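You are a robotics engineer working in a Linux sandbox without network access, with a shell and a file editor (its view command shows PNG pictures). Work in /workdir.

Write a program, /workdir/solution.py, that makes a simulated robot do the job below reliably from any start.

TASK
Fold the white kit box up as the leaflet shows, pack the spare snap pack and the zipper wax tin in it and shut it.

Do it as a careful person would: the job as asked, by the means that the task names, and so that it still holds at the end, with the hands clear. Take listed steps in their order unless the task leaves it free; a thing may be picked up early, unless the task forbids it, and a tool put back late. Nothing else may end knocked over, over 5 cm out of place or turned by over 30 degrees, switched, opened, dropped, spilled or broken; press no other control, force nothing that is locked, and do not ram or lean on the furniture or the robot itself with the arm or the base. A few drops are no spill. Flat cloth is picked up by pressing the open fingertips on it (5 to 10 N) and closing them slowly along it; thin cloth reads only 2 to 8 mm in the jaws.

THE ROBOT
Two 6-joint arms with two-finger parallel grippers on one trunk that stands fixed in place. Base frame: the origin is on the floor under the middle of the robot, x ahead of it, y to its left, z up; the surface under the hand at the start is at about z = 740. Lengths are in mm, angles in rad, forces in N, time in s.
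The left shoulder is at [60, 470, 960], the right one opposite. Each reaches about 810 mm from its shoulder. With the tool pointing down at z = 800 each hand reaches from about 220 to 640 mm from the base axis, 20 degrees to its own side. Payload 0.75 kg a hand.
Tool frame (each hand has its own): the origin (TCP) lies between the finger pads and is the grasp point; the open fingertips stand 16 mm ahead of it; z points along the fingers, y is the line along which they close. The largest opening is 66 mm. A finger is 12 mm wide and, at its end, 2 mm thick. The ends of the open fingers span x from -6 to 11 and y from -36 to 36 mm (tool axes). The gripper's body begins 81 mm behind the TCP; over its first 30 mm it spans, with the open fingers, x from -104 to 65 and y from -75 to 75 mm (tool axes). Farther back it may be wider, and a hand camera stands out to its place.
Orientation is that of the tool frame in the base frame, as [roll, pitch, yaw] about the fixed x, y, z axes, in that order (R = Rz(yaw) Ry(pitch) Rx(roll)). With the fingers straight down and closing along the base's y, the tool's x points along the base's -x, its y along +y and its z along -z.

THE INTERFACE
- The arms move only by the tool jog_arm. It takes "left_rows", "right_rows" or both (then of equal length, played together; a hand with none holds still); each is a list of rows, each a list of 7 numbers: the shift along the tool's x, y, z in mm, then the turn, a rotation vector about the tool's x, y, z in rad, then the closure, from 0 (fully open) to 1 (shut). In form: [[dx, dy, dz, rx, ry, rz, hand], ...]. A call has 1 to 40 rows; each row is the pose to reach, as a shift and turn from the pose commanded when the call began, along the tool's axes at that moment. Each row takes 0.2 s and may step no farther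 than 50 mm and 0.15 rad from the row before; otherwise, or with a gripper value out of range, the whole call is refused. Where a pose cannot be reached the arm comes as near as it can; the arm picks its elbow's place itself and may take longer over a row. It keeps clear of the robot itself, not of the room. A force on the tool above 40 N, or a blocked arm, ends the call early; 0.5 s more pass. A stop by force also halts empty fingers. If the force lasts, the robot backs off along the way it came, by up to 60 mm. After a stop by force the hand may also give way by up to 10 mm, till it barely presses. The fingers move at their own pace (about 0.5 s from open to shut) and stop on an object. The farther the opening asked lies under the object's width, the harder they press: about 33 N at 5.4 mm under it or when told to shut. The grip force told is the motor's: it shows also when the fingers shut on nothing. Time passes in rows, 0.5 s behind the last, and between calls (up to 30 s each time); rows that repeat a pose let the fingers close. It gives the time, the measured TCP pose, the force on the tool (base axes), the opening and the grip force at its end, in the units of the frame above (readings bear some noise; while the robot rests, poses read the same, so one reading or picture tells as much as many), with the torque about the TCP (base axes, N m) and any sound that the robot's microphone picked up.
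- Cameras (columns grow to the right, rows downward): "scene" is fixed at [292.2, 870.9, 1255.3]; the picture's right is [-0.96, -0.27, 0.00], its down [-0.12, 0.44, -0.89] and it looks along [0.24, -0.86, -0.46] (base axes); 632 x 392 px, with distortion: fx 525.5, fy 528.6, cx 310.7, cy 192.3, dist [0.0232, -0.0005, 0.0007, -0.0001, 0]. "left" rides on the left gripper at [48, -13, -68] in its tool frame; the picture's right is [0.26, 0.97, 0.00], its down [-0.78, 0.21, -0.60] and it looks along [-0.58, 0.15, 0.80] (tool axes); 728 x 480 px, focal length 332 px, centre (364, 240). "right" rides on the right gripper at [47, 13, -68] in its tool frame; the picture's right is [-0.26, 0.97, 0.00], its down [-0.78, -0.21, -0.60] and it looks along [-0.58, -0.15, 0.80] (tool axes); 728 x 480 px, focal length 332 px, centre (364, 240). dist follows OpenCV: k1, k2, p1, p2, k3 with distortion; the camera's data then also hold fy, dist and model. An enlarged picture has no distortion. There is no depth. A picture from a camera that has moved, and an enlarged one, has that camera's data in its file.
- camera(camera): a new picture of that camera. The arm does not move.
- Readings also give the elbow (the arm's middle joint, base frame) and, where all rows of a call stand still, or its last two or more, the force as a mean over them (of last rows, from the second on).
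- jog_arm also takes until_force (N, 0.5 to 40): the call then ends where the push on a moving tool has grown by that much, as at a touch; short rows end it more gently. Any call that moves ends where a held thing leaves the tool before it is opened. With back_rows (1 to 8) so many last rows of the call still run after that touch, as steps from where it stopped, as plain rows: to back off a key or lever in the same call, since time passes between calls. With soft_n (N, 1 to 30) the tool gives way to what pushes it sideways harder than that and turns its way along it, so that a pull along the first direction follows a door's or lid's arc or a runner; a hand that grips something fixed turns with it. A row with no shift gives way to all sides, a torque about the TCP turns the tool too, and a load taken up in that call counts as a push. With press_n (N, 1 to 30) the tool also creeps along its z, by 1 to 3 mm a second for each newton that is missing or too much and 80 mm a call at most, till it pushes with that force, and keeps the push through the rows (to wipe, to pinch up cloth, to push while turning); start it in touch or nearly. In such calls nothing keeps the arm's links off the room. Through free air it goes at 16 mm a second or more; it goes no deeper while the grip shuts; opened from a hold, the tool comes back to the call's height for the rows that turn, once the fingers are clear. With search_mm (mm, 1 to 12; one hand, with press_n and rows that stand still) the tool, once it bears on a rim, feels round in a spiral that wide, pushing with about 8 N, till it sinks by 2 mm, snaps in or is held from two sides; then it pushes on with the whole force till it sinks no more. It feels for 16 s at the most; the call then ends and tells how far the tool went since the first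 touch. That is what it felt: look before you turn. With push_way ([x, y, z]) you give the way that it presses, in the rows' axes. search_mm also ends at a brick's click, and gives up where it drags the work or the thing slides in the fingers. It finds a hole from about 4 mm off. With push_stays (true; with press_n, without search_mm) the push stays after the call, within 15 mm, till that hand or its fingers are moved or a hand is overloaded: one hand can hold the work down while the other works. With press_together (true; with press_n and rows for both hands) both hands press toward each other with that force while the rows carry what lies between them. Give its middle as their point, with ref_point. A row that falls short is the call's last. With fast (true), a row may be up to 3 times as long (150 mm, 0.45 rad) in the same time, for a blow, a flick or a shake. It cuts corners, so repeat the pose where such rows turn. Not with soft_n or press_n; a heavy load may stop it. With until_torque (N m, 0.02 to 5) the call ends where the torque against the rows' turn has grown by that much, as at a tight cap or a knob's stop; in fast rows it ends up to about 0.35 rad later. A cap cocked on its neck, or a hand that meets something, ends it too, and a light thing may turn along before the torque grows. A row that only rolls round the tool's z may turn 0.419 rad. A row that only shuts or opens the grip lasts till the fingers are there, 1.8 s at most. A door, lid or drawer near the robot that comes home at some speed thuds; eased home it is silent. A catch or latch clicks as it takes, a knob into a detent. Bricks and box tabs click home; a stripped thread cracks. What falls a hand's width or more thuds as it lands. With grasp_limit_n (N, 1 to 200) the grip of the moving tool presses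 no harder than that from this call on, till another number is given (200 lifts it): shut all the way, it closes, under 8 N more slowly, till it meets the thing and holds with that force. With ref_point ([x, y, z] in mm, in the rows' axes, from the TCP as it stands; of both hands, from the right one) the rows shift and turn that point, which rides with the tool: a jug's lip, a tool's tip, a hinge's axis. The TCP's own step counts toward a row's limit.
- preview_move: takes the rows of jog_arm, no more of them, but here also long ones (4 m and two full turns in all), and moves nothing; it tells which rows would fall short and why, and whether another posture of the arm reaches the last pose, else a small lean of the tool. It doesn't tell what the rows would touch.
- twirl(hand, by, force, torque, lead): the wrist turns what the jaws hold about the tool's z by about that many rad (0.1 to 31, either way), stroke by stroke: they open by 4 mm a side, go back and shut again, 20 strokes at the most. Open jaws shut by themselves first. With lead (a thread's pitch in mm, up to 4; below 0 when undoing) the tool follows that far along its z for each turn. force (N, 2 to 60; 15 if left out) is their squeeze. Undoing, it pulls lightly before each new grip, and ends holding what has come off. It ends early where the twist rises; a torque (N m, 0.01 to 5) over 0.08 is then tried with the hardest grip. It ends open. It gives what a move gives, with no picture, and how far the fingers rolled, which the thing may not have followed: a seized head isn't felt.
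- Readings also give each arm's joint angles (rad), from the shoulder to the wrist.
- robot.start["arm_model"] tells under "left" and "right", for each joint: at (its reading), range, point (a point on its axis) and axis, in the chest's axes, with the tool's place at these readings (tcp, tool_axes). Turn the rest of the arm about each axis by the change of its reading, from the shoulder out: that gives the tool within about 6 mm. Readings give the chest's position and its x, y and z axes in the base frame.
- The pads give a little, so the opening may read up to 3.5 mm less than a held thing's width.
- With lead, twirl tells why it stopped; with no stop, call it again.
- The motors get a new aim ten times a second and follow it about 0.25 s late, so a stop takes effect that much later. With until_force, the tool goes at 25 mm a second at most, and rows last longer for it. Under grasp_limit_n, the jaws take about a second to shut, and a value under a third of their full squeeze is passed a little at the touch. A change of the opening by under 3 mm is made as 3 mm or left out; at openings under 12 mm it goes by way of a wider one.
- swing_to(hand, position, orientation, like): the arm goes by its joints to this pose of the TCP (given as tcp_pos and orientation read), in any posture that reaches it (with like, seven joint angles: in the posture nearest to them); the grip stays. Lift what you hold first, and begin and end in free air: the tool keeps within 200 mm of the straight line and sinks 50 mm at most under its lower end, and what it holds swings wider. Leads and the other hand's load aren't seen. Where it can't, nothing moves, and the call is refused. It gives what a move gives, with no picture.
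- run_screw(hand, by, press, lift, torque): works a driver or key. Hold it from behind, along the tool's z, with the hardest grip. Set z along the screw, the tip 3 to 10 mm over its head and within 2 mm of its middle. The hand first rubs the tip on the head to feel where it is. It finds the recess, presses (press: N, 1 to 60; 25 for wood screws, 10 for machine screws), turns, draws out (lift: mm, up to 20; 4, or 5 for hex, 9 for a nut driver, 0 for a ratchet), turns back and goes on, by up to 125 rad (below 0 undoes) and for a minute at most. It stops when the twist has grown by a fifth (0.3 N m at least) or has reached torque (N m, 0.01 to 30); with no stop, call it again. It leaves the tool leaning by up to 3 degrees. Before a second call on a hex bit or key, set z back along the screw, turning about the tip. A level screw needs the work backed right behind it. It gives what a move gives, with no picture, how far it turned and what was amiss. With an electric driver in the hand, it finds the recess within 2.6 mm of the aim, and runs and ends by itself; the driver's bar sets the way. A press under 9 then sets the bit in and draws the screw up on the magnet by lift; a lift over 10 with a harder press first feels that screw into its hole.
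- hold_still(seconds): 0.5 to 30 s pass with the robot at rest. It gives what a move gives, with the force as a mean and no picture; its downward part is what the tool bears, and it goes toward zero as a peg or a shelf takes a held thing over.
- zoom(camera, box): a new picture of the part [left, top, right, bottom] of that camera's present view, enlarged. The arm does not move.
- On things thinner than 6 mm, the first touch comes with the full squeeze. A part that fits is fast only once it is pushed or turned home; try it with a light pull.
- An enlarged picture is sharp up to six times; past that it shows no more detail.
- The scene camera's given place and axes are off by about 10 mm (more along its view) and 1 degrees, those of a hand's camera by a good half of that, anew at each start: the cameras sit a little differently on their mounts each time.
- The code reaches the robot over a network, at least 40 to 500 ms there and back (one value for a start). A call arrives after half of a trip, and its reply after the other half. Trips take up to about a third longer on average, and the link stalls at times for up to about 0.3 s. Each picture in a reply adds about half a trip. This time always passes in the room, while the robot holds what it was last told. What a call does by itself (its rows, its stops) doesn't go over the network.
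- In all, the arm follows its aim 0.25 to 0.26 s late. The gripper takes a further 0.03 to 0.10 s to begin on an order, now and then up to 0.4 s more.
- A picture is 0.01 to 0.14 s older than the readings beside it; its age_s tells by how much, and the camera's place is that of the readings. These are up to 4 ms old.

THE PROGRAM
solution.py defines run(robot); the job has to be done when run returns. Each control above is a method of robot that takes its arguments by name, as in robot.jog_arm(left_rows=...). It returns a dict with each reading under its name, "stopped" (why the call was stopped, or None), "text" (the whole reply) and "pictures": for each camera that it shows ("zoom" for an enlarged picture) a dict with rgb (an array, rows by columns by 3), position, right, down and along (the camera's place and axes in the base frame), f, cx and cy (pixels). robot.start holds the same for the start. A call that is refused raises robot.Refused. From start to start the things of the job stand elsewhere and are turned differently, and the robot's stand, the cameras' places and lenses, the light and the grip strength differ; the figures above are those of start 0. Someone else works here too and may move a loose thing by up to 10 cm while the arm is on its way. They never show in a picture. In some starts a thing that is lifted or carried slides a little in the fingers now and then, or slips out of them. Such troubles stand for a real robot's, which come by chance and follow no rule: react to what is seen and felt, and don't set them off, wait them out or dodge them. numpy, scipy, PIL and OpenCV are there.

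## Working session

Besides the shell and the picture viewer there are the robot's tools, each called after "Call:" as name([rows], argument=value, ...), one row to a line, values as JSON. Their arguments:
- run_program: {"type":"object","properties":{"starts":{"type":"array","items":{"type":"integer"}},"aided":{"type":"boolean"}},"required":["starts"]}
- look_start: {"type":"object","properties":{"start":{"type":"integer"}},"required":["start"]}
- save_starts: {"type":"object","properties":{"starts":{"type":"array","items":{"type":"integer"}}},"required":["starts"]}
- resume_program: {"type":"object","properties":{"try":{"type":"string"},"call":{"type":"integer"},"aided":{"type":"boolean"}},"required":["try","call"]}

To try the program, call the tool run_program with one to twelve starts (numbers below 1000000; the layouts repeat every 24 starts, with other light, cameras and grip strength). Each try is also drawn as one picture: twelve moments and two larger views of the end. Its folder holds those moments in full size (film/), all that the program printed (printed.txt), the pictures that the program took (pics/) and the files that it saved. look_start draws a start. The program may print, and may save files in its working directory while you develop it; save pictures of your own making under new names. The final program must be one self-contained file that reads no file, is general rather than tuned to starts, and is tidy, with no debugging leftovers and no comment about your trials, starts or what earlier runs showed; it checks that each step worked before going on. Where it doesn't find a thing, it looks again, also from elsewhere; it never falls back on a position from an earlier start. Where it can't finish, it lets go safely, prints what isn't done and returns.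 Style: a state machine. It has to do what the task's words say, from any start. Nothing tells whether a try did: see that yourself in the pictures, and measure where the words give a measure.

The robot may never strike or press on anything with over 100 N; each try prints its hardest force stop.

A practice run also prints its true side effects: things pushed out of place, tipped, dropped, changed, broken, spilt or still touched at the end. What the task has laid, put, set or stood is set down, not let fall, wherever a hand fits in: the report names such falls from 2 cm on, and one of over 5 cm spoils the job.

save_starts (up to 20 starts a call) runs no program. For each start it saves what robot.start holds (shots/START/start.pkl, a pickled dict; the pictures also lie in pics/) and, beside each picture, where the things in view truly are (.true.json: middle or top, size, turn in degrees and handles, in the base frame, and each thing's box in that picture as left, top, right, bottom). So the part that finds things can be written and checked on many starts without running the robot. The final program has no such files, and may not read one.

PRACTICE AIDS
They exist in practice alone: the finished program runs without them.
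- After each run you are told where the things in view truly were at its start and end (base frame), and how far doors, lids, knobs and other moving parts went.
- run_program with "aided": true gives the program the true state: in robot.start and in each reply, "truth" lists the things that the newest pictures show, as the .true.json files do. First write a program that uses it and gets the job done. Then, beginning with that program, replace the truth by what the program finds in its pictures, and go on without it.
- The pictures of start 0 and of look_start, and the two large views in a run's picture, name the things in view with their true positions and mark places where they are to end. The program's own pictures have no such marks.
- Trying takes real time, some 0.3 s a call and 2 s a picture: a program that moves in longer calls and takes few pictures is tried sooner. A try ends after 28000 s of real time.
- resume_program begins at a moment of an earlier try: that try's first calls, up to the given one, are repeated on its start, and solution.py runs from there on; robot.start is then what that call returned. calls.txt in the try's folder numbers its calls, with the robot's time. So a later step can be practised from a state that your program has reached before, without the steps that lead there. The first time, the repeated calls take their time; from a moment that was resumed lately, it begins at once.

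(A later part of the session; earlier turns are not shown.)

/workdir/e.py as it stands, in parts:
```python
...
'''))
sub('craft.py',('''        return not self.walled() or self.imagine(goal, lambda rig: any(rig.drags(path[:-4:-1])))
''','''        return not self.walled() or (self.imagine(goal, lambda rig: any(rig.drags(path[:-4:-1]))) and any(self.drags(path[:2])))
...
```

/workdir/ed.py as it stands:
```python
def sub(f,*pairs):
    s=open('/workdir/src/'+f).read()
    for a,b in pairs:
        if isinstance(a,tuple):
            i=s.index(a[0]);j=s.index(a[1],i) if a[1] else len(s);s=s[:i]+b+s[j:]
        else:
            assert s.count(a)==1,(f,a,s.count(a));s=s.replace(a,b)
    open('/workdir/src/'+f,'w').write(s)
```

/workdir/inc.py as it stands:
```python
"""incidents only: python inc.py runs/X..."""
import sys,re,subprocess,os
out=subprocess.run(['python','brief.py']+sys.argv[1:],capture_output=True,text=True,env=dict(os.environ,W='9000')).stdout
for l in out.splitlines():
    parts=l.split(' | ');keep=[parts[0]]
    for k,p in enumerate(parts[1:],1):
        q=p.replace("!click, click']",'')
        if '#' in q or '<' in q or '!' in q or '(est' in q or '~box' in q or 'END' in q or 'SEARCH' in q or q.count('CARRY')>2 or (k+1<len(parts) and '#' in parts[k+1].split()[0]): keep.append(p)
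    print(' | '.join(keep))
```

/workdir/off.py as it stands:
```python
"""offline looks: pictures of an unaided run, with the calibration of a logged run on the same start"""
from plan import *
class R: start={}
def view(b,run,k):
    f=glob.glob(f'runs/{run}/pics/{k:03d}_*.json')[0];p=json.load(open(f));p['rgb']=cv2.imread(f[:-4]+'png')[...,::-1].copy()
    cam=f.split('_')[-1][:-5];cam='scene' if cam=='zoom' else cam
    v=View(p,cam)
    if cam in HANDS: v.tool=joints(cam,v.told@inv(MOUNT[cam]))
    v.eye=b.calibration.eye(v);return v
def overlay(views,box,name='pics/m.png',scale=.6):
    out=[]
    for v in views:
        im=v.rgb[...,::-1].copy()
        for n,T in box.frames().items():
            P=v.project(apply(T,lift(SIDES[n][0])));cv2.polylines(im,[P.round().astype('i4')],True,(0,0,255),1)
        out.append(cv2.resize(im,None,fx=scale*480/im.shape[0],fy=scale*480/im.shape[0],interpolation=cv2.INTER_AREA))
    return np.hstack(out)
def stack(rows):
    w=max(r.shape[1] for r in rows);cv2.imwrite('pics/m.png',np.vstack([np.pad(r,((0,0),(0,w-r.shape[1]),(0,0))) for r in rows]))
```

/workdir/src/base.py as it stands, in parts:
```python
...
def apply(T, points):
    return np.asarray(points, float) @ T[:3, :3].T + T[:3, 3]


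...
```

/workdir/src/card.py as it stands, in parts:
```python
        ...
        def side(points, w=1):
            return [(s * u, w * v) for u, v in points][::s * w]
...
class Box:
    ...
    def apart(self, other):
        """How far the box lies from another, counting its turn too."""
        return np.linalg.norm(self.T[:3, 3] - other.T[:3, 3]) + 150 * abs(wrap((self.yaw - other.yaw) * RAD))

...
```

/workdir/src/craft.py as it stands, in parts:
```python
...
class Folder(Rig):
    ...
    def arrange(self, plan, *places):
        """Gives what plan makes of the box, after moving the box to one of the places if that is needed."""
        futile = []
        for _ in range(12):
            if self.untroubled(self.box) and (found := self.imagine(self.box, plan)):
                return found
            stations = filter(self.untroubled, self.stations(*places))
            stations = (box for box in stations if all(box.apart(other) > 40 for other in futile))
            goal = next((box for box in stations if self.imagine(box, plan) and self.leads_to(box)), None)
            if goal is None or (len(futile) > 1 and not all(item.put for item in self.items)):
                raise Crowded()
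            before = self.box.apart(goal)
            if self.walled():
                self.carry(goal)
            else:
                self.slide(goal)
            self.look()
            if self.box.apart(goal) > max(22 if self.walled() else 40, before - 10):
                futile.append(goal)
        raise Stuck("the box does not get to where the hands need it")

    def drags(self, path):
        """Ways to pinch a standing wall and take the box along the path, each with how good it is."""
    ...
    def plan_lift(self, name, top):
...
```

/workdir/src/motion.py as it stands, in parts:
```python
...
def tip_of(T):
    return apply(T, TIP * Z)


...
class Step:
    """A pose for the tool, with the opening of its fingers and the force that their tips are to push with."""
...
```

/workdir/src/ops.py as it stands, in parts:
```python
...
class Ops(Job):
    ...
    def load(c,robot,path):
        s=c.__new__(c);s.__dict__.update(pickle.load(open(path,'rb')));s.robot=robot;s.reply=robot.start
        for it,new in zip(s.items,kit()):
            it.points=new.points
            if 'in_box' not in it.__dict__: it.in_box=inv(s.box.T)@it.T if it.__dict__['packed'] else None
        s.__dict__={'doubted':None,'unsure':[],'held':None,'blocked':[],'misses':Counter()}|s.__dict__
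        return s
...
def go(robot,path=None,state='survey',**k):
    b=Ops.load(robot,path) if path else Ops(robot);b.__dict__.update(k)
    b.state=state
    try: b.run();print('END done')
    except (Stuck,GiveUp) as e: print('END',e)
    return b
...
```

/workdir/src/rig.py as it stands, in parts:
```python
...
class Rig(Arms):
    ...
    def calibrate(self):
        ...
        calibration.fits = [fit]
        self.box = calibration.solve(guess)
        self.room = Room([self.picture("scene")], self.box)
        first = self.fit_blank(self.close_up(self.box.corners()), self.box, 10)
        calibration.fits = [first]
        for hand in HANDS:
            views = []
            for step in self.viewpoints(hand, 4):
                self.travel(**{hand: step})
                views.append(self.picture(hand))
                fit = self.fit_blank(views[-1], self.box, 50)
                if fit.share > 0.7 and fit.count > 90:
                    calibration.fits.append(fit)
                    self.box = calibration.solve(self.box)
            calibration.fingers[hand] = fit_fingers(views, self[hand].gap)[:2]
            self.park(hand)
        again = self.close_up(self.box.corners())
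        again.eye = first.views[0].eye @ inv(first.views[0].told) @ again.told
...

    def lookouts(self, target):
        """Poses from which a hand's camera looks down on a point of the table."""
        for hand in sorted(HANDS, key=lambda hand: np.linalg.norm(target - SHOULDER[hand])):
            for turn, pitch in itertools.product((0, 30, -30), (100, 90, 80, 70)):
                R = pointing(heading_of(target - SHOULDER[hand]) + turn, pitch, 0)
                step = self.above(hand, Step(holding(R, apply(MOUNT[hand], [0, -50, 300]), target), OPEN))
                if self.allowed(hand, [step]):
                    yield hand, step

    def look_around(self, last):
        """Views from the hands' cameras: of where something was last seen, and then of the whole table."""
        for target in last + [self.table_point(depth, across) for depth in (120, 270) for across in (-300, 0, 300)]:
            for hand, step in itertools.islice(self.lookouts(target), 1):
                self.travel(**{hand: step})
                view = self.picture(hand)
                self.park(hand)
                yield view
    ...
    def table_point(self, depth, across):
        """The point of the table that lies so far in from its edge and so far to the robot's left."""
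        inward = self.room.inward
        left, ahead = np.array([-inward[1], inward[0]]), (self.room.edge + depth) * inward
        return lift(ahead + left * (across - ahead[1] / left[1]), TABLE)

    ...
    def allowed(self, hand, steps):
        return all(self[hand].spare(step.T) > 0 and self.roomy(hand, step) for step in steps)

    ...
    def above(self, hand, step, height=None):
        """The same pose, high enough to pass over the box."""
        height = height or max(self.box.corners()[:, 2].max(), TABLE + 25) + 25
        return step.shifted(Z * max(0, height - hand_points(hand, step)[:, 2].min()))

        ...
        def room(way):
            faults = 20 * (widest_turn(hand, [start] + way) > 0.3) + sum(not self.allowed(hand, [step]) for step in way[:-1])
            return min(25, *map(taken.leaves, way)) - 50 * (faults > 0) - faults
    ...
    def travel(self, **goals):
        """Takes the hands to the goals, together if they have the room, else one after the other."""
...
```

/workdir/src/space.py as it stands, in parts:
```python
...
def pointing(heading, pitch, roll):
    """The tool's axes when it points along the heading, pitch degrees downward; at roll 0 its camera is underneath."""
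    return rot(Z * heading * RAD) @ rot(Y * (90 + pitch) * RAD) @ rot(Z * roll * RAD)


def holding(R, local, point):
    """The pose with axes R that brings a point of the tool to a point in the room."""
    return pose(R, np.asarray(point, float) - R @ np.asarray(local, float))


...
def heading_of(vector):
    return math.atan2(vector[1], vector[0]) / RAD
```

```bash
cd /workdir; python inc.py runs/092_* | cut -c1-1500; tail -40 runs/092_start720014/log.txt | cut -c1-200
```

```text
092_start720002 | side1@93 CARRY CARRY CARRY CARRY CARRY CARRY CARRY CARRY CARRY CARRY CARRY s+=86 e+-=-12 e++=-12 | back@585 back=39 SEARCH | takingspar@640 !stopped in row 10 (right hand): the he <the spare snap pack is not in the fingers.> | gettingonw@652 SEARCH CARRY | takingspar#2@704 | tuckingfla@741 back=90 lid=57 lid=95 flap=85 END done
092_start720003 | side1@84 CARRY s+=84 e+-=-8 e++=-8 | side1#2@128 s+=93 e+-=-34 e++=-34 | takingspar@508 <no hand can take the spare snap pack to its place.> | drawingspa@526 FETCH | takingspar#2@545 | tuckingfla@583 back=90 lid=61 lid=95 flap=85 END done
092_start720005 | back@447 back=39 SEARCH | tuckingfla@541 back=90 lid=56 lid=95 flap=85 END done
092_start720008 | tuckingfla@550 back=90 lid=56 lid=95 flap=85 END done
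092_start720010 | tuckingfla@535 back=90 lid=52 (est flap=87) (est back=85) (est lid=56) (est flap=87) fit0.47 (est flap=87) fit0.56 lid=95 flap=85 END done
092_start720011 | side1@84 CARRY s+=85 e+-=-11 e++=-11 | side1#2@126 s+=89 e+-=-21 e++=-21 | takingspar@516 !stopped in row 5 (right hand): the hel <the spare snap pack is not in the fingers.> | gettingonw@531 !stopped in row 1 (right hand): the hel | takingspar#2@539 | tuckingfla@574 back=90 lid=56 lid=95 flap=85 END done
092_start720013 | loweringli@517 <the box seems to have been moved.> | gettingonw@520 | loweringli#2@528 | tuckingfla@538 back=90 lid=55 lid=95 flap=85 END done
092_start720014 | takingspar@61 | side-1#2@91 SLIDE SLIDE fit0.12 s-=86 e--=-12 e-+=-12 | side1@150 CARRY s+=83 | side1#2@192 e+-=-11 e++=-11 | flap@541 CARRY flap=44 | flap#2@583 CARRY CARRY flap=60 | back@641 back=40 SEARCH SEARCH <the zipper wax tin is not to be seen.> | gettingonw@684 SEARCH SEARCH <the zipper wax tin is not to be seen.> | gettingonw#2@708 SEARCH SEARCH <the zipper wax tin is not to be seen.> | gettingonw#3@732 SEARCH SEARCH <the zipper wax tin is not to be seen.> | gettingonw#4@756 SEARCH SEARCH <the zipper wax tin is not to be seen.> | gettingonw#5@780 SEARCH SEARCH <the zipper wax tin is not to be seen.> | gettingonw#6@804 SEARCH SEARCH <the zipper wax tin is not to be seen.> | gettingonw#7@828 SEARCH SEARCH <the zipper wax tin is not to be seen.> | gettingonw#8@852 END getting on with packing the snap pack and the tin did not work
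092_start720015 | tuckingfla@535 back=90 lid=58 lid=94 flap=86 END done
092_start720017 | wing1@369 w+=102 | wing-1#2@398 w-=96 | tuckingfla@558 back=90 lid=58 lid=95 flap=85 END done
092_start720019 | tuckingfla@525 back=90 lid=56 lid=95 flap=85 END done
092_start720020 | tuckingfla@522 back=90 lid=55 | tuckingfla#2@535 lid=95 flap=85 END done
#search spare snap pack
#search zipper wax tin
While packing the snap pack and the tin: the zipper wax tin is not to be seen.
#-- getting on with packing the snap pack and the tin 3 call 732
look #740 t=1498 front=90 top=88 inner=91 back=40 flap=57 w-=94 w+=99 est:  fit 0.78 moved [ 0.4  0.1 -0. ] tilt 0 true-est [-3.  -7.3 -0.7]
    items None None
#== state pack call 740
#search spare snap pack
#search zipper wax tin
While packing the snap pack and the tin: the zipper wax tin is not to be seen.
#-- getting on with packing the snap pack and the tin 4 call 756
look #764 t=1536 front=90 top=88 inner=91 back=40 flap=57 w-=94 w+=99 est:  fit 0.79 moved [ 0.  -0.4 -0. ] tilt 0 true-est [-3.  -6.9 -0.7]
    items None None
#== state pack call 764
#search spare snap pack
#search zipper wax tin
While packing the snap pack and the tin: the zipper wax tin is not to be seen.
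#-- getting on with packing the snap pack and the tin 5 call 780
look #788 t=1574 front=90 top=88 inner=91 back=40 flap=57 w-=94 w+=99 est:  fit 0.80 moved [-0.1  0.2 -0.1] tilt 0 true-est [-2.9 -7.  -0.7]
    items None None
#== state pack call 788
#search spare snap pack
#search zipper wax tin
While packing the snap pack and the tin: the zipper wax tin is not to be seen.
#-- getting on with packing the snap pack and the tin 6 call 804
look #812 t=1612 front=90 top=88 inner=91 back=40 flap=57 w-=94 w+=99 est:  fit 0.79 moved [ 0.4 -0.4  0. ] tilt 0 true-est [-3.3 -6.7 -0.7]
    items None None
#== state pack call 812
#search spare snap pack
#search zipper wax tin
While packing the snap pack and the tin: the zipper wax tin is not to be seen.
#-- getting on with packing the snap pack and the tin 7 call 828
look #836 t=1650 front=90 top=88 inner=91 back=40 flap=57 w-=94 w+=99 est:  fit 0.79 moved [ 0.1  0.  -0.1] tilt 0 true-est [-3.4 -6.7 -0.6]
    items None None
#== state pack call 836
#search spare snap pack
#search zipper wax tin
While packing the snap pack and the tin: the zipper wax tin is not to be seen.
#-- getting on with packing the snap pack and the tin 8 call 852
END getting on with packing the snap pack and the tin did not work
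```

```bash
cd /workdir && grep -n "~\|items\|shifted\|#fetch\|#carry\|#slide\|state" runs/092_start720014/log.txt | cut -c1-130 | head -90 | paste - - | cut -c1-230; echo; sed -n '/state sides call 93/,/state ears/p' runs/092_start720002/log.txt | grep "#carry\|#c->\|look" | cut -c1-170 | head -40
```

```text
4:    items [ -9. -15.] [-2. -7.]	5:#== state sides call 35
12:  ~ 48 zipper wax tin [437.0, 87.0, 749.0] -> [437.0, 84.0, 819.0] tilt 0	13:  ~ 49 zipper wax tin [437.0, 84.0, 819.0] -> [230.0, 533.0, 818.0] tilt 0
15:  ~ 51 zipper wax tin [230.0, 534.0, 818.0] -> [234.0, 532.0, 761.0] tilt 1	17:#shifted zipper wax tin [228. 535.]
19:    items [ -8. -11.] [ 7. -9.]	25:  ~ 76 spare snap pack [586.0, 114.0, 749.0] -> [586.0, 109.0, 818.0] tilt 1
26:  ~ 77 spare snap pack [586.0, 109.0, 818.0] -> [317.0, 531.0, 818.0] tilt 1	28:  ~ 81 spare snap pack [316.0, 534.0, 816.0] -> [318.0, 530.0, 757.0] tilt 1
30:#shifted spare snap pack [315. 535.]	32:    items [ 6. -9.] [  9. -10.]
33:#== state sides call 91	35:#slide [479.  24.] -44
41:    items [  6. -10.] [ 9. -9.]	42:#slide [479.  24.] -44
47:    items [  7. -10.] [ 8. -9.]	53:    items [  6. -11.] [ 9. -9.]
54:#== state sides call 150	56:#carry [479.  24.] -44
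60:    items [  7. -10.] [ 9. -9.]	66:    items [  6. -10.] [  9. -10.]
67:#== state sides call 192	74:    items [  7. -10.] [ 8. -9.]
75:#== state sides call 216	76:#== state ears call 216
78:#carry [431.  96.] -98	82:    items [  6. -10.] [ 8. -9.]
86:    items [  7. -10.] [ 9. -9.]	87:#== state ears call 259
92:    items [  6. -10.] [ 8. -9.]	93:#== state ears call 287
95:#carry [417.  96.] -110	99:    items [  7. -10.] [ 9. -9.]
103:    items [  6. -10.] [ 8. -9.]	104:#== state ears call 331
109:    items [  7. -10.] [ 9. -9.]	110:#== state ears call 359
111:#== state front call 359	113:#carry [517.  14.] 38
117:    items [  6. -11.] [ 8. -9.]	123:    items [  6. -11.] [ 8. -9.]
124:#== state front call 401	125:#== state roll call 401
127:#carry [465.  56.] 34	131:    items [  7. -10.] [ 9. -9.]
138:    items [  6. -10.] [ 9. -9.]	139:#== state lock call 443
144:    items [  7. -10.] [ 8. -9.]	145:#== state wings call 457
147:#carry [611.  96.] 136	151:    items [  6. -10.] [ 9. -9.]
157:    items [  7. -10.] [ 9. -9.]	158:#== state wings call 498
160:#carry [611.  96.] 141	164:    items [  6. -10.] [ 9. -9.]
170:    items [  7. -10.] [ 9. -9.]	171:#== state wings call 541
172:#== state flap call 541	174:#carry [491. 131.] -154
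178:    items [  6. -10.] [ 9. -9.]	184:    items [  7. -10.] [ 9. -9.]
185:#== state flap call 583	187:#carry [491. 131.] -154
191:    items [  6. -10.] [ 9. -9.]	192:#carry [483. 131.] -154
196:    items [  6. -10.] [ 9. -9.]	202:    items [  7. -10.] [ 9. -9.]
203:#== state flap call 641	204:#== state back call 641
211:    items None None	212:#== state back call 668
213:#== state pack call 668	219:    items None None
220:#== state pack call 692	226:    items None None
227:#== state pack call 716	233:    items None None
234:#== state pack call 740	240:    items None None
241:#== state pack call 764	247:    items None None
248:#== state pack call 788	254:    items None None
255:#== state pack call 812	261:    items None None
262:#== state pack call 836	

#carry [308.  50.] -90
#c-> [308.  51.] -90
look #108 t=212 s-=89 e--=-23 e-+=-23 est:  fit 0.89 moved [0.3 0.1 0.4] tilt 0 true-est [ 4.5 -2.3  0.4]
#carry [308.  20.] -90
#c-> [310.  20.] -90
look #121 t=235 s-=89 e--=-23 e-+=-23 est:  fit 0.88 moved [ 4.4 -0.5  0.5] tilt 0 true-est [ 3.8 -2.2  0.4]
#carry [308.  50.] -90
#c-> [308.  51.] -90
look #135 t=256 s-=89 e--=-23 e-+=-23 est:  fit 0.90 moved [0.5 0.7 0.6] tilt 0 true-est [ 3.9 -1.6 -0.4]
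#carry [308.  20.] -90
#c-> [308.  20.] -90
look #150 t=279 s-=89 e--=-23 e-+=-23 est:  fit 0.89 moved [2.6 0.3 0.5] tilt 0 true-est [ 3.7 -1.6 -0. ]
#carry [308.  50.] -90
#c-> [308.  50.] -90
look #166 t=302 s-=89 e--=-23 e-+=-23 est:  fit 0.89 moved [0.1 0.7 0.3] tilt 0 true-est [ 5.  -2.2 -0.3]
#carry [308.  20.] -90
#c-> [308.  21.] -90
look #181 t=325 s-=89 e--=-23 e-+=-23 est:  fit 0.90 moved [1.2 0.1 0.3] tilt 0 true-est [ 4.8 -2.   0. ]
#carry [308.  50.] -90
#c-> [308.  49.] -90
look #196 t=347 s-=89 e--=-23 e-+=-23 est:  fit 0.90 moved [ 1.1 -1.1  0.4] tilt 0 true-est [ 4.7 -1.3 -0. ]
#carry [308.  20.] -90
#c-> [308.  20.] -90
look #212 t=371 s-=89 e--=-23 e-+=-23 est:  fit 0.89 moved [-0.1 -0.3  0.4] tilt 0 true-est [ 4.6 -1.7 -0.2]
#carry [308.  50.] -90
#c-> [308.  51.] -90
look #228 t=393 s-=89 e--=-23 e-+=-23 est:  fit 0.90 moved [2.1 0.4 0.5] tilt 0 true-est [ 5.1 -2.1 -0.1]
#carry [308.  20.] -90
#c-> [309.  20.] -90
look #243 t=417 s-=89 e--=-23 e-+=-23 est:  fit 0.89 moved [ 3.2 -0.1  0.4] tilt 0 true-est [ 3.5 -2.3  0.3]
#carry [308.  50.] -90
#c-> [310.  49.] -90
look #260 t=441 front=-1 s-=88 e--=-23 e-+=-23 est:  fit 0.90 moved [0.9 0.5 0.2] tilt 0 true-est [ 4.8 -1.9  0.2]
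look #285 t=498 s-=88 e--=-23 e-+=-23 s+=86 e+-=-12 e++=-12 est: s+=86 e+-=-12 e++=-12 fit 0.87 moved [11.9 14.8 12. ] tilt 0 true-est [ 3.9 -2.7  0.1]
```

View /workdir/runs/092_start720014/film.png

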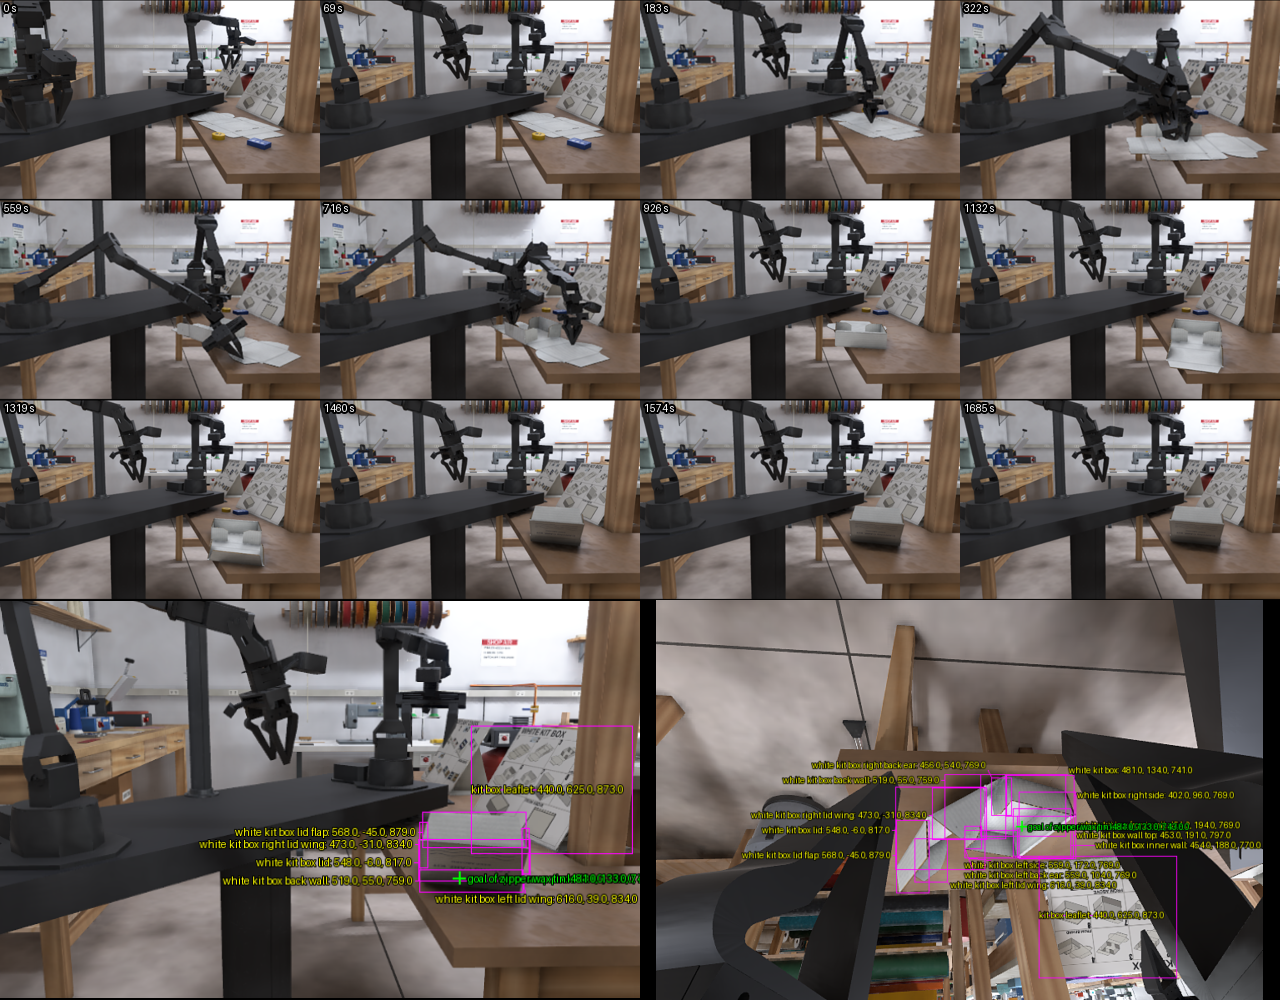

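```bash
cd /workdir && cat > t64.py <<'E'
from off import *
class R0: start={}
b=Ops.load(R0,'runs/092_start720014/state_668.pkl')
for it in b.items:
    print(it.name,it.T[:3,3],[(h,tip_of(s.T).round(),round(math.degrees(math.asin(-s.T[2,2])))) for h,s in b.lookouts(it.T[:3,3])][:4])
b=Ops.load(R0,'runs/092_start720002/state_93.pkl')
print(b.box.T[:3,3],b.box.yaw,b.room.edge,b.room.back,heading_of(b.room.inward),b.tops)
def why(box):
    t=copy.copy(b);t.box=box
    try: t.plan_lift(('side',1),b.tops['side']);return 'ok'
    except Stuck as e: return str(e)[:14]
for y in (50,20,80):
  for yaw in (-95,-90,-85):
    print(y,yaw,[why(Box.at(x,y,yaw,b.box.angles)) for x in (302,305,308,310,312,316,322)])
E
python t64.py; ls runs/092_start720014/pics | grep "left.png" | tail -12 | tr '\n' ' '
```

```text
spare snap pack [309.5 544.1 740. ] [('left', array([267., 465., 928.]), 90)]
zipper wax tin [223.4 541.3 740. ] []
[315.8  21.4 740. ] -83.61776138881349 256.0699197857612 371.98767776234473 -0.31993460104613947 {'side': np.float64(158.21161998596116), 'front': 92, 'wing': 168, 'flap': 120, 'back': 97}
50 -95 ['the card would', 'the card would', 'no room for th', 'no room for th', 'ok', 'ok', 'ok']
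50 -90 ['ok', 'ok', 'the right hand', 'the right hand', 'the right hand', 'the right hand', 'the right hand']
50 -85 ['the right hand', 'the right hand', 'the right hand', 'the right hand', 'the right hand', 'the right hand', 'the right hand']
20 -95 ['the card would', 'the card would', 'no room for th', 'no room for th', 'ok', 'no room for th', 'no room for th']
20 -90 ['ok', 'ok', 'the right hand', 'the right hand', 'the right hand', 'the right hand', 'the right hand']
20 -85 ['the right hand', 'the right hand', 'the right hand', 'the right hand', 'the right hand', 'the right hand', 'the right hand']
80 -95 ['the card would', 'the card would', 'ok', 'ok', 'ok', 'ok', 'no room for th']
80 -90 ['no room for th', 'no room for th', 'the right hand', 'the right hand', 'the right hand', 'the right hand', 'the right hand']
80 -85 ['the right hand', 'the right hand', 'the right hand', 'the right hand', 'the right hand', 'the right hand', 'the right hand']
839_left.png 843_left.png 852_left.png 855_left.png 859_left.png 863_left.png 867_left.png 876_left.png 879_left.png 883_left.png 887_left.png 891_left.png 
```

```bash
cd /workdir && python - <<'E'
from ed import sub
sub('rig.py',(('    def lookouts(self, target):','                self.travel(**{hand: step})\n                view'),'''    def lookouts(self, target):
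        """Poses from which a hand's camera looks down on a point of the table, each from another side."""
        for roll, hand in itertools.product((0, 100, -100), sorted(HANDS, key=lambda hand: np.linalg.norm(target - SHOULDER[hand]))):
            for turn, pitch in itertools.product((0, 30, -30), (100, 90, 80, 70, 110)):
                R = pointing(heading_of(target - SHOULDER[hand]) + turn, pitch, roll)
                step = self.above(hand, Step(holding(R, apply(MOUNT[hand], [0, -50, 300]), target), OPEN))
                if self.allowed(hand, [step]):
                    yield hand, step
                    break

    def look_around(self, last):
        """Views from the hands' cameras: of where something was last seen, and then of the whole table."""
        table = [self.table_point(depth, across) for depth in (120, 270) for across in (-300, 0, 300)]
        for target, count in [(point, 3) for point in last] + [(point, 1) for point in table]:
            for hand, step in itertools.islice(self.lookouts(target), count):
'''))
sub('craft.py',('''        futile = []
''','''        futile, reached = [], []
'''),('''            stations = filter(self.untroubled, self.stations(*places))
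            stations = (box for box in stations if all(box.apart(other) > 40 for other in futile))
''','''            stations = (box for box in filter(self.untroubled, self.stations(*places))
                        if all(box.apart(other) > 40 for other in futile) and all(box.apart(other) > 2 for other in reached))
'''),('''                futile.append(goal)
''','''                futile.append(goal)
            elif self.box.apart(goal) < 10:
                reached.append(goal)
'''))
E
sed -n '/def lookouts/,/def search/p' src/rig.py; grep -n -A3 "def apart" src/card.py; sed -i '/^b=Ops.load(R0,.runs.092_start720002/,$d' t64.py; cat >> t64.py <<'E'
for d in (60,120,270):
    print(d,[len(list(b.lookouts(b.table_point(d,a)))) for a in (-450,-300,0,300,450,600)])
E
python t64.py
```

```text
    def lookouts(self, target):
        """Poses from which a hand's camera looks down on a point of the table, each from another side."""
        for roll, hand in itertools.product((0, 100, -100), sorted(HANDS, key=lambda hand: np.linalg.norm(target - SHOULDER[hand]))):
            for turn, pitch in itertools.product((0, 30, -30), (100, 90, 80, 70, 110)):
                R = pointing(heading_of(target - SHOULDER[hand]) + turn, pitch, roll)
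                step = self.above(hand, Step(holding(R, apply(MOUNT[hand], [0, -50, 300]), target), OPEN))
                if self.allowed(hand, [step]):
                    yield hand, step
                    break

    def look_around(self, last):
        """Views from the hands' cameras: of where something was last seen, and then of the whole table."""
        table = [self.table_point(depth, across) for depth in (120, 270) for across in (-300, 0, 300)]
        for target, count in [(point, 3) for point in last] + [(point, 1) for point in table]:
            for hand, step in itertools.islice(self.lookouts(target), count):
                self.travel(**{hand: step})
                view = self.picture(hand)
                self.park(hand)
                yield view

    def search(self, item):
94:    def apart(self, other):
95-        """How far the box lies from another, counting its turn too."""
96-        return np.linalg.norm(self.T[:3, 3] - other.T[:3, 3]) + 150 * abs(wrap((self.yaw - other.yaw) * RAD))
97-
spare snap pack [309.5 544.1 740. ] [('left', array([267., 465., 928.]), 90), ('left', array([337., 467., 933.]), 80)]
zipper wax tin [223.4 541.3 740. ] [('left', array([290., 482., 928.]), 90)]
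60 [0, 2, 6, 5, 3, 1]
120 [0, 0, 4, 4, 3, 2]
270 [0, 0, 0, 3, 3, 3]
```

```bash
cd /workdir && for s in 720002 720011; do echo == $s; sed -n '/taking the spare snap pack 1/,/state lower/p' runs/092_start$s/log.txt | cut -c1-170 | grep -v "confirm\|state\|probe"; done; echo == 720003; sed -n '/taking the spare snap pack 1/,/drawing/p' runs/092_start720003/log.txt | cut -c1-170| grep -v "confirm\|state\|probe"
```

```text
== 720002
#-- taking the spare snap pack 1 call 640
    aim True [ 0.5 -0.4 -0. ]
    aim True [-0.9 -0.2  0.1]
  ~ 651 spare snap pack [403.0, -247.0, 749.0] -> [403.0, -246.0, 820.0] tilt 0
  ~ 652 spare snap pack [403.0, -246.0, 820.0] -> [420.0, -163.0, 764.0] tilt 57
  ! 652 ['stopped in row 10 (right hand): the held thing left the tool; the commanded pose is now the measured one']
While packing the snap pack and the tin: the spare snap pack is not in the fingers.
#-- getting on with packing the snap pack and the tin 1 call 652
look #660 t=1292 front=90 top=89 inner=90 back=39 flap=61 w-=98 w+=96 est:  fit 0.78 moved [0.6 1.7 0.4] tilt 0 true-est [ 3.5 -2.   0.1]
    items None [ 4. -2.]
#search spare snap pack
#carry [376.   0.] 10
#c-> [376.  -1.] 10
  ~ 703 zipper wax tin [355.0, -76.0, 752.0] -> [343.0, -5.0, 752.0] tilt 0
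look #704 t=1363 front=90 top=89 inner=90 back=39 flap=61 w-=98 w+=96 est:  fit 0.83 moved [ 0.7  0.3 -0.2] tilt 0 true-est [ 4.7 -2.8 -0.4]
    items [ 5. -3.] [5. 2.]
#-- taking the spare snap pack 2 call 704
    aim True [-0.7 -1.3  0.5]
    aim True [0.4 0.6 0.1]
  ~ 718 spare snap pack [425.0, -165.0, 749.0] -> [423.0, -166.0, 816.0] tilt 0
  ~ 719 spare snap pack [423.0, -166.0, 816.0] -> [412.0, 3.0, 816.0] tilt 0
  ~ 721 spare snap pack [412.0, 4.0, 817.0] -> [411.0, 5.0, 758.0] tilt 0
#shifted spare snap pack [406.   8.]
look #730 t=1398 front=90 top=89 inner=90 back=39 flap=61 w-=98 w+=96 est:  fit 0.82 moved [ 0.4 -0.2 -0. ] tilt 0 true-est [ 4.3 -2.6 -0.4]
    items [ 5. -1.] [4. 2.]
== 720011
#-- taking the spare snap pack 1 call 516
    aim True [-1.7 -3.3  1.7]
    aim True [ 0.7  0.1 -0.2]
  ! 531 ['stopped in row 5 (right hand): the held thing left the tool; the commanded pose is now the measured one']
While packing the snap pack and the tin: the spare snap pack is not in the fingers.
#-- getting on with packing the snap pack and the tin 1 call 531
  ! 532 ['stopped in row 1 (right hand): the held thing left the tool; the commanded pose is now the measured one']
look #539 t=1130 front=90 top=90 inner=89 back=40 flap=62 w-=97 w+=98 est:  fit 0.85 moved [ 0.9 -0.8 -0. ] tilt 0 true-est [-2.7 -4.5 -0.4]
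    items [-4. -7.] [-5. -6.]
#-- taking the spare snap pack 2 call 539
    aim True [-1.1 -3.   0.6]
    aim True [-0.4  0.  -0. ]
  ~ 551 spare snap pack [550.0, -206.0, 749.0] -> [547.0, -210.0, 817.0] tilt 1
  ~ 553 spare snap pack [549.0, -208.0, 818.0] -> [415.0, -51.0, 820.0] tilt 1
  ~ 555 spare snap pack [415.0, -51.0, 819.0] -> [413.0, -52.0, 761.0] tilt 1
#shifted spare snap pack [417. -48.]
look #564 t=1166 front=90 top=90 inner=89 back=40 flap=62 w-=97 w+=98 est:  fit 0.83 moved [-0.8  1.1  0.1] tilt 0 true-est [-1.9 -5.6 -0.5]
    items [-2. -5.] [-3. -6.]
== 720003
#-- taking the spare snap pack 1 call 508
    aim True [-0.4 -0.6 -1.6]
  ~ 516 spare snap pack [462.0, -292.0, 749.0] -> [538.0, -291.0, 749.0] tilt 0
    items [-9. -3.] None
    aim False [101.2   2.   10.2]
While packing the snap pack and the tin: no hand can take the spare snap pack to its place.
#-- getting on with packing the snap pack and the tin 1 call 518
look #526 t=1222 front=90 top=88 inner=91 back=40 flap=58 w-=97 w+=97 est:  fit 0.77 moved [ 0.3 -1.   0. ] tilt 0 true-est [-6.  -3.1 -1.1]
    items [-10.  -0.] [-7. -4.]
#-- drawing the spare snap pack nearer 1 call 526
```

```bash
cd /workdir && sed -n '/state lower/,$p' runs/092_start720010/log.txt | cut -c1-200 | grep -v "confirm\|state\|items"; cat > solution.py <<'F'
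import sys; sys.path.insert(0,'/workdir/src')
from ops import *
def run(robot):
    go(robot,'/workdir/runs/092_start720014/state_668.pkl','pack')
F
```

```text
#-- lowering the lid 1 call 524
    probe gap 0.0 F [-7.2 10.   2.1] err [-3.4  1.6 -1.1]
#-- tucking the flap in 1 call 535
look #538 t=1036 front=90 top=89 inner=90 back=90 lid=52 flap=54 w-=95 w+=97 est: back=88 lid=55 flap=87 fit 0.67 moved [ 3.4 -7.3  0.3] tilt 0 true-est [ 0.7 -2.7  0.5]
    probe gap 0.0 F [-6.6  8.4  2.9] err [-3.5  0.8 -0.8]
look #542 t=1044 front=90 top=89 inner=90 back=90 lid=49 flap=54 w-=95 w+=97 est: back=85 lid=56 flap=87 fit 0.47 moved [  4.  -11.2  -0.3] tilt 0 true-est [ 2.7 -2.4 -0.2]
    probe gap 0.0 F [-7.6 10.9  2.9] err [-2.9  1.  -1.3]
look #546 t=1053 front=90 top=89 inner=90 back=90 lid=48 flap=54 w-=95 w+=97 est: back=89 lid=50 flap=87 fit 0.56 moved [  5.8 -10.9  -0.1] tilt 0 true-est [ 1.9 -3.5 -0.1]
    probe gap 0.0 F [-7.9 10.8  1.8] err [-2.9  1.2 -2.1]
    probe gap 0.0 F [-5.9 -8.1  1.4] err [-0.6 -2.3 -2.7]
    probe gap 0.0 F [-10.9  16.2  12.8] err [-1.8  1.   6.9]
    probe gap 0.0 F [-8.4 11.4 12.8] err [-1.7  1.4  6. ]
    probe gap 0.0 F [-6.5  6.2 15.9] err [-1.6  1.4  5.6]
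    probe gap 0.0 F [-3.   4.  11.7] err [-2.4  3.8 -3.3]
    flap inside True front=90 top=89 inner=90 back=88 lid=93 flap=87 w-=94 w+=96
    probe gap 0.0 F [-8.2  8.   2.8] err [-0.4  3.3 -3.5]
    probe gap 0.0 F [-5.5  9.4  5.2] err None
look #570 t=1100 front=90 top=89 inner=90 back=88 lid=95 flap=85 w-=94 w+=96 est: back=89 lid=95 fit 0.83 moved [ 0.1  0.3 -0.3] tilt 0 true-est [ 2.8 -2.8  0.2]
END done
```

Call:
resume_program(try="092_start720014", call=668, aided=true)

```text
start 720014: the program ran to its end; ended at 1717 s after 164 calls; force stops 0; side effects: none; picture: runs/093_start720014/film.png
truly, at the start (base frame, mm): white kit box middle [416.0, 293.0, 741.0], turned 67.0 degrees; spare snap pack middle [585.0, 110.0, 749.0], turned -9.0 degrees; white kit box inside top [414.0, 294.0, 743.0], turned 67.0 degrees; zipper wax tin middle [437.0, 85.0, 749.0], turned -76.0 degrees; white kit box back wall middle [329.0, 330.0, 741.0], turned to -0.0 degrees (shut 90.0, open 0.0); white kit box lid middle [247.0, 364.0, 741.0], turned to 0.0 degrees (shut 90.0, open 0.0); white kit box right back ear middle [374.0, 434.0, 741.0], turned to 0.0 degrees (shut 90.0, open 0.0); white kit box right lid wing middle [283.0, 459.0, 741.0], turned to 0.0 degrees (shut 90.0, open 0.0); white kit box right side middle [460.0, 399.0, 741.0], turned to 0.0 degrees (shut 90.0, open 0.0); white kit box lid flap middle [169.0, 396.0, 741.0], turned to 0.0 degrees (shut 90.0, open 0.0); white kit box left lid wing middle [205.0, 270.0, 741.0], turned to 0.0 degrees (shut 90.0, open 0.0); white kit box left back ear middle [287.0, 224.0, 741.0], turned to 0.0 degrees (shut 90.0, open 0.0); kit box leaflet middle [440.0, 625.0, 873.0], turned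 -38.0 degrees; white kit box left side middle [372.0, 188.0, 741.0], turned to 0.0 degrees (shut 90.0, open 0.0); white kit box front wall middle [503.0, 257.0, 741.0], turned to -0.0 degrees (shut 90.0, open 0.0); white kit box right front ear middle [545.0, 363.0, 741.0], turned to -0.0 degrees (shut 90.0, open 0.0)
truly, at the end (base frame, mm): white kit box middle [492.0, 93.0, 741.0], turned 27.0 degrees; white kit box left back ear middle [412.0, 122.0, 769.0], turned to 89.6 degrees (shut 90.0, open 0.0); white kit box back wall middle [461.0, 153.0, 769.0], turned to 87.9 degrees (shut 90.0, open 0.0); white kit box lid middle [489.0, 99.0, 793.0], turned to 95.2 degrees (shut 90.0, open 0.0); white kit box left lid wing middle [418.0, 60.0, 773.0], turned to 93.2 degrees (shut 90.0, open 0.0); white kit box left side middle [415.0, 53.0, 769.0], turned to 89.8 degrees (shut 90.0, open 0.0); white kit box right lid wing middle [560.0, 133.0, 773.0], turned to 98.3 degrees (shut 90.0, open 0.0); white kit box wall top middle [521.0, 36.0, 797.0], turned to 88.4 degrees (shut 90.0, open 0.0); white kit box left front ear middle [470.0, 10.0, 769.0], turned to 89.6 degrees (shut 90.0, open 0.0); white kit box right side middle [569.0, 132.0, 769.0], turned to 89.8 degrees (shut 90.0, open 0.0); white kit box inner wall middle [519.0, 40.0, 770.0], turned to 90.8 degrees (shut 90.0, open 0.0); white kit box front wall middle [523.0, 33.0, 769.0], turned to 89.5 degrees (shut 90.0, open 0.0); kit box leaflet middle [440.0, 625.0, 873.0], turned -38.0 degrees
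truly, parts that move: white kit box back wall turns from 90 (shut) to 0 (open) degrees: -0 at the start, -2.1 to 90.5 on the way, 87.9 at the end; white kit box lid turns from 90 (shut) to 0 (open) degrees: 0 at the start, -0.2 to 95.2 on the way, 95.2 at the end; white kit box right back ear turns from 90 (shut) to 0 (open) degrees: 0 at the start, -25.4 to 164.2 on the way, 89.5 at the end; white kit box right lid wing turns from 90 (shut) to 0 (open) degrees: 0 at the start, 0 to 167.9 on the way, 98.3 at the end; white kit box right side turns from 90 (shut) to 0 (open) degrees: 0 at the start, 0 to 145.5 on the way, 89.8 at the end; white kit box lid flap turns from 90 (shut) to 0 (open) degrees: 0 at the start, 0 to 113.7 on the way, 84.6 at the end; white kit box left lid wing turns from 90 (shut) to 0 (open) degrees: 0 at the start, 0 to 160.1 on the way, 93.2 at the end; white kit box left back ear turns from 90 (shut) to 0 (open) degrees: 0 at the start, -27.9 to 163.5 on the way, 89.6 at the end
```

```bash
cd /workdir; cat keep/fault_stub.py; grep -n "closed_to(" src/*.py | cut -c1-150; sed -n '/^PANELS/,/^def /p' src/card.py | head -5; sed -n 1,45p src/card.py; grep -h "state lower" runs/092_start7200{05,08,15,19}/log.txt
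```

```text
import sys; sys.path.insert(0,'/workdir/src')
from ops import *
import ops
RNG=np.random.default_rng(int(time.time()*1000)%100000)
done=set()
def approach(s,**goals):
    key=s.state
    if key in('sides','ears','roll','wings','back','lower') and key not in done and not any(s[h].push.any() for h in HANDS):
        done.add(key);a=RNG.uniform(0,6.28);d=RNG.uniform(40,100);D=turn_about(s.box.T[:3,3],Z*RNG.uniform(-15,15)*RAD);D[:2,3]+=d*np.array([math.cos(a),math.sin(a)])
        s.box=Box(D@s.box.T,s.box.angles);print('#inject',key,round(d),round(a/RAD))
        s.rise(*goals);s.travel(**{h:s.above(h,g) for h,g in goals.items()});s.confirm();print('  ! UNDETECTED');raise Stuck('undetected')
    Job.approach(s,**goals)
def carry_item(s,way,speed):
    hand,item,_=s.held
    if speed==150 and item.name not in done:
        done.add(item.name);k=max(1,int(len(way)*RNG.choice([0.1,0.4,0.7,1.0])));s.move(speed,True,**{hand:way[:k]});print('#inject slip',item.name,k,len(way),s[hand].tip)
        s.grip(hand,item.width+8);s.grip(hand,0);way=way[k-1:]
    Job.carry_item(s,way,speed)
Ops.approach=approach;Ops.carry_item=carry_item
def run(robot):
    go(robot)
src/pack.py:183:    def closed_to(self, slope, flap=None):
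src/pack.py:190:        point = apply(self.closed_to(slope).frames()["lid"], [0, LID_END - ramp(slope, (60, 12), (125, 63)), -HALF_CARD])
src/pack.py:197:        box = self.box if abs(self.slope() - TUCK_SLOPE) < 8 else self.closed_to(TUCK_SLOPE)
src/pack.py:211:        swept = np.vstack([standing(self.closed_to(slope), ["front", "top", "inner"]) for slope in range(TUCK_SLOPE, 105, -8)])
src/pack.py:243:        self.box = self.closed_to(slope)
PANELS = blank_panels()
CREASES = [name for name, panel in PANELS.items() if panel[1]]


def lift(points, w=0.0):
from base import *
# ---8<---
# ---------------------------------------------------------------- the box

TABLE = 740.0
HALF_CARD = 1.4
SLOTS = [[(a, -62.3), (a, -57.6), (b, -57.6), (b, -62.3)] for a, b in ((29.5, 65.7), (-65.7, -29.5))]


def mirrored(half):
    """Closes an outline given for u >= 0, from the front to the back."""
    return list(half) + [(-u, v) for u, v in reversed(half)]


def blank_panels():
    """The flat blank as name: (parent, point on the crease, axis of the fold, outline).

    u runs across the blank, v from the front wall toward the lid, both from the middle of the floor.
    """
    panels = {
        "floor": (None, None, None, mirrored([(86.5, -66.65), (86.5, 66.65)])),
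        "front": ("floor", (0, -66.65), (-1, 0), mirrored([(87.8, -121.65), (87.8, -66.65)])),
        "top": ("front", (0, -121.65), (-1, 0), mirrored([(83.6, -128.35), (83.6, -121.65)])),
        "inner": ("top", (0, -128.35), (-1, 0), mirrored([(80.3, -180.3), (83.6, -128.35)])),
        "back": ("floor", (0, 66.65), (1, 0), mirrored([(85.1, 66.65), (85.1, 121.65)])),
        "lid": ("back", (0, 121.65), (1, 0), mirrored([(82.6, 121.65), (82.6, 244.9)])),
        "flap": ("lid", (0, 244.9), (1, 0), mirrored([(77, 244.9), (65.7, 290.7)])),
    }
    ear = [(89.4, 63.2), (139.7, 63.2), (139.7, 102), (129.8, 122), (89.4, 122)]
    wing = [(82 + 47.3 * k / 5, 126.5 + 52.5 * (k / 5) ** 2) for k in range(6)] + [(129.2, 219.2), (82, 237.4)]
    for s in (-1, 1):
        def side(points, w=1):
            return [(s * u, w * v) for u, v in points][::s * w]
        panels["side", s] = ("floor", (s * 86.5, 0), (0, -s),
                             side([(86.5, -63.2), (141.5, -63.2), (141.5, 63.2), (86.5, 63.2)]))
        for w in (-1, 1):
            panels["ear", s, w] = (("side", s), (s * 114, w * 63.2), (w, 0), side(ear, w))
        panels["wing", s] = ("lid", (s * 82, 0), (0, -s), side(wing))
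        panels["tab", s] = ("inner", None, None, side([(31.8, -183.1), (63.2, -183.1), (65, -180.3), (30, -180.3)]))
    return panels


PANELS = blank_panels()
CREASES = [name for name, panel in PANELS.items() if panel[1]]

#== state lower call 532
#== state lower call 542
#== state lower call 526
#== state lower call 516
```

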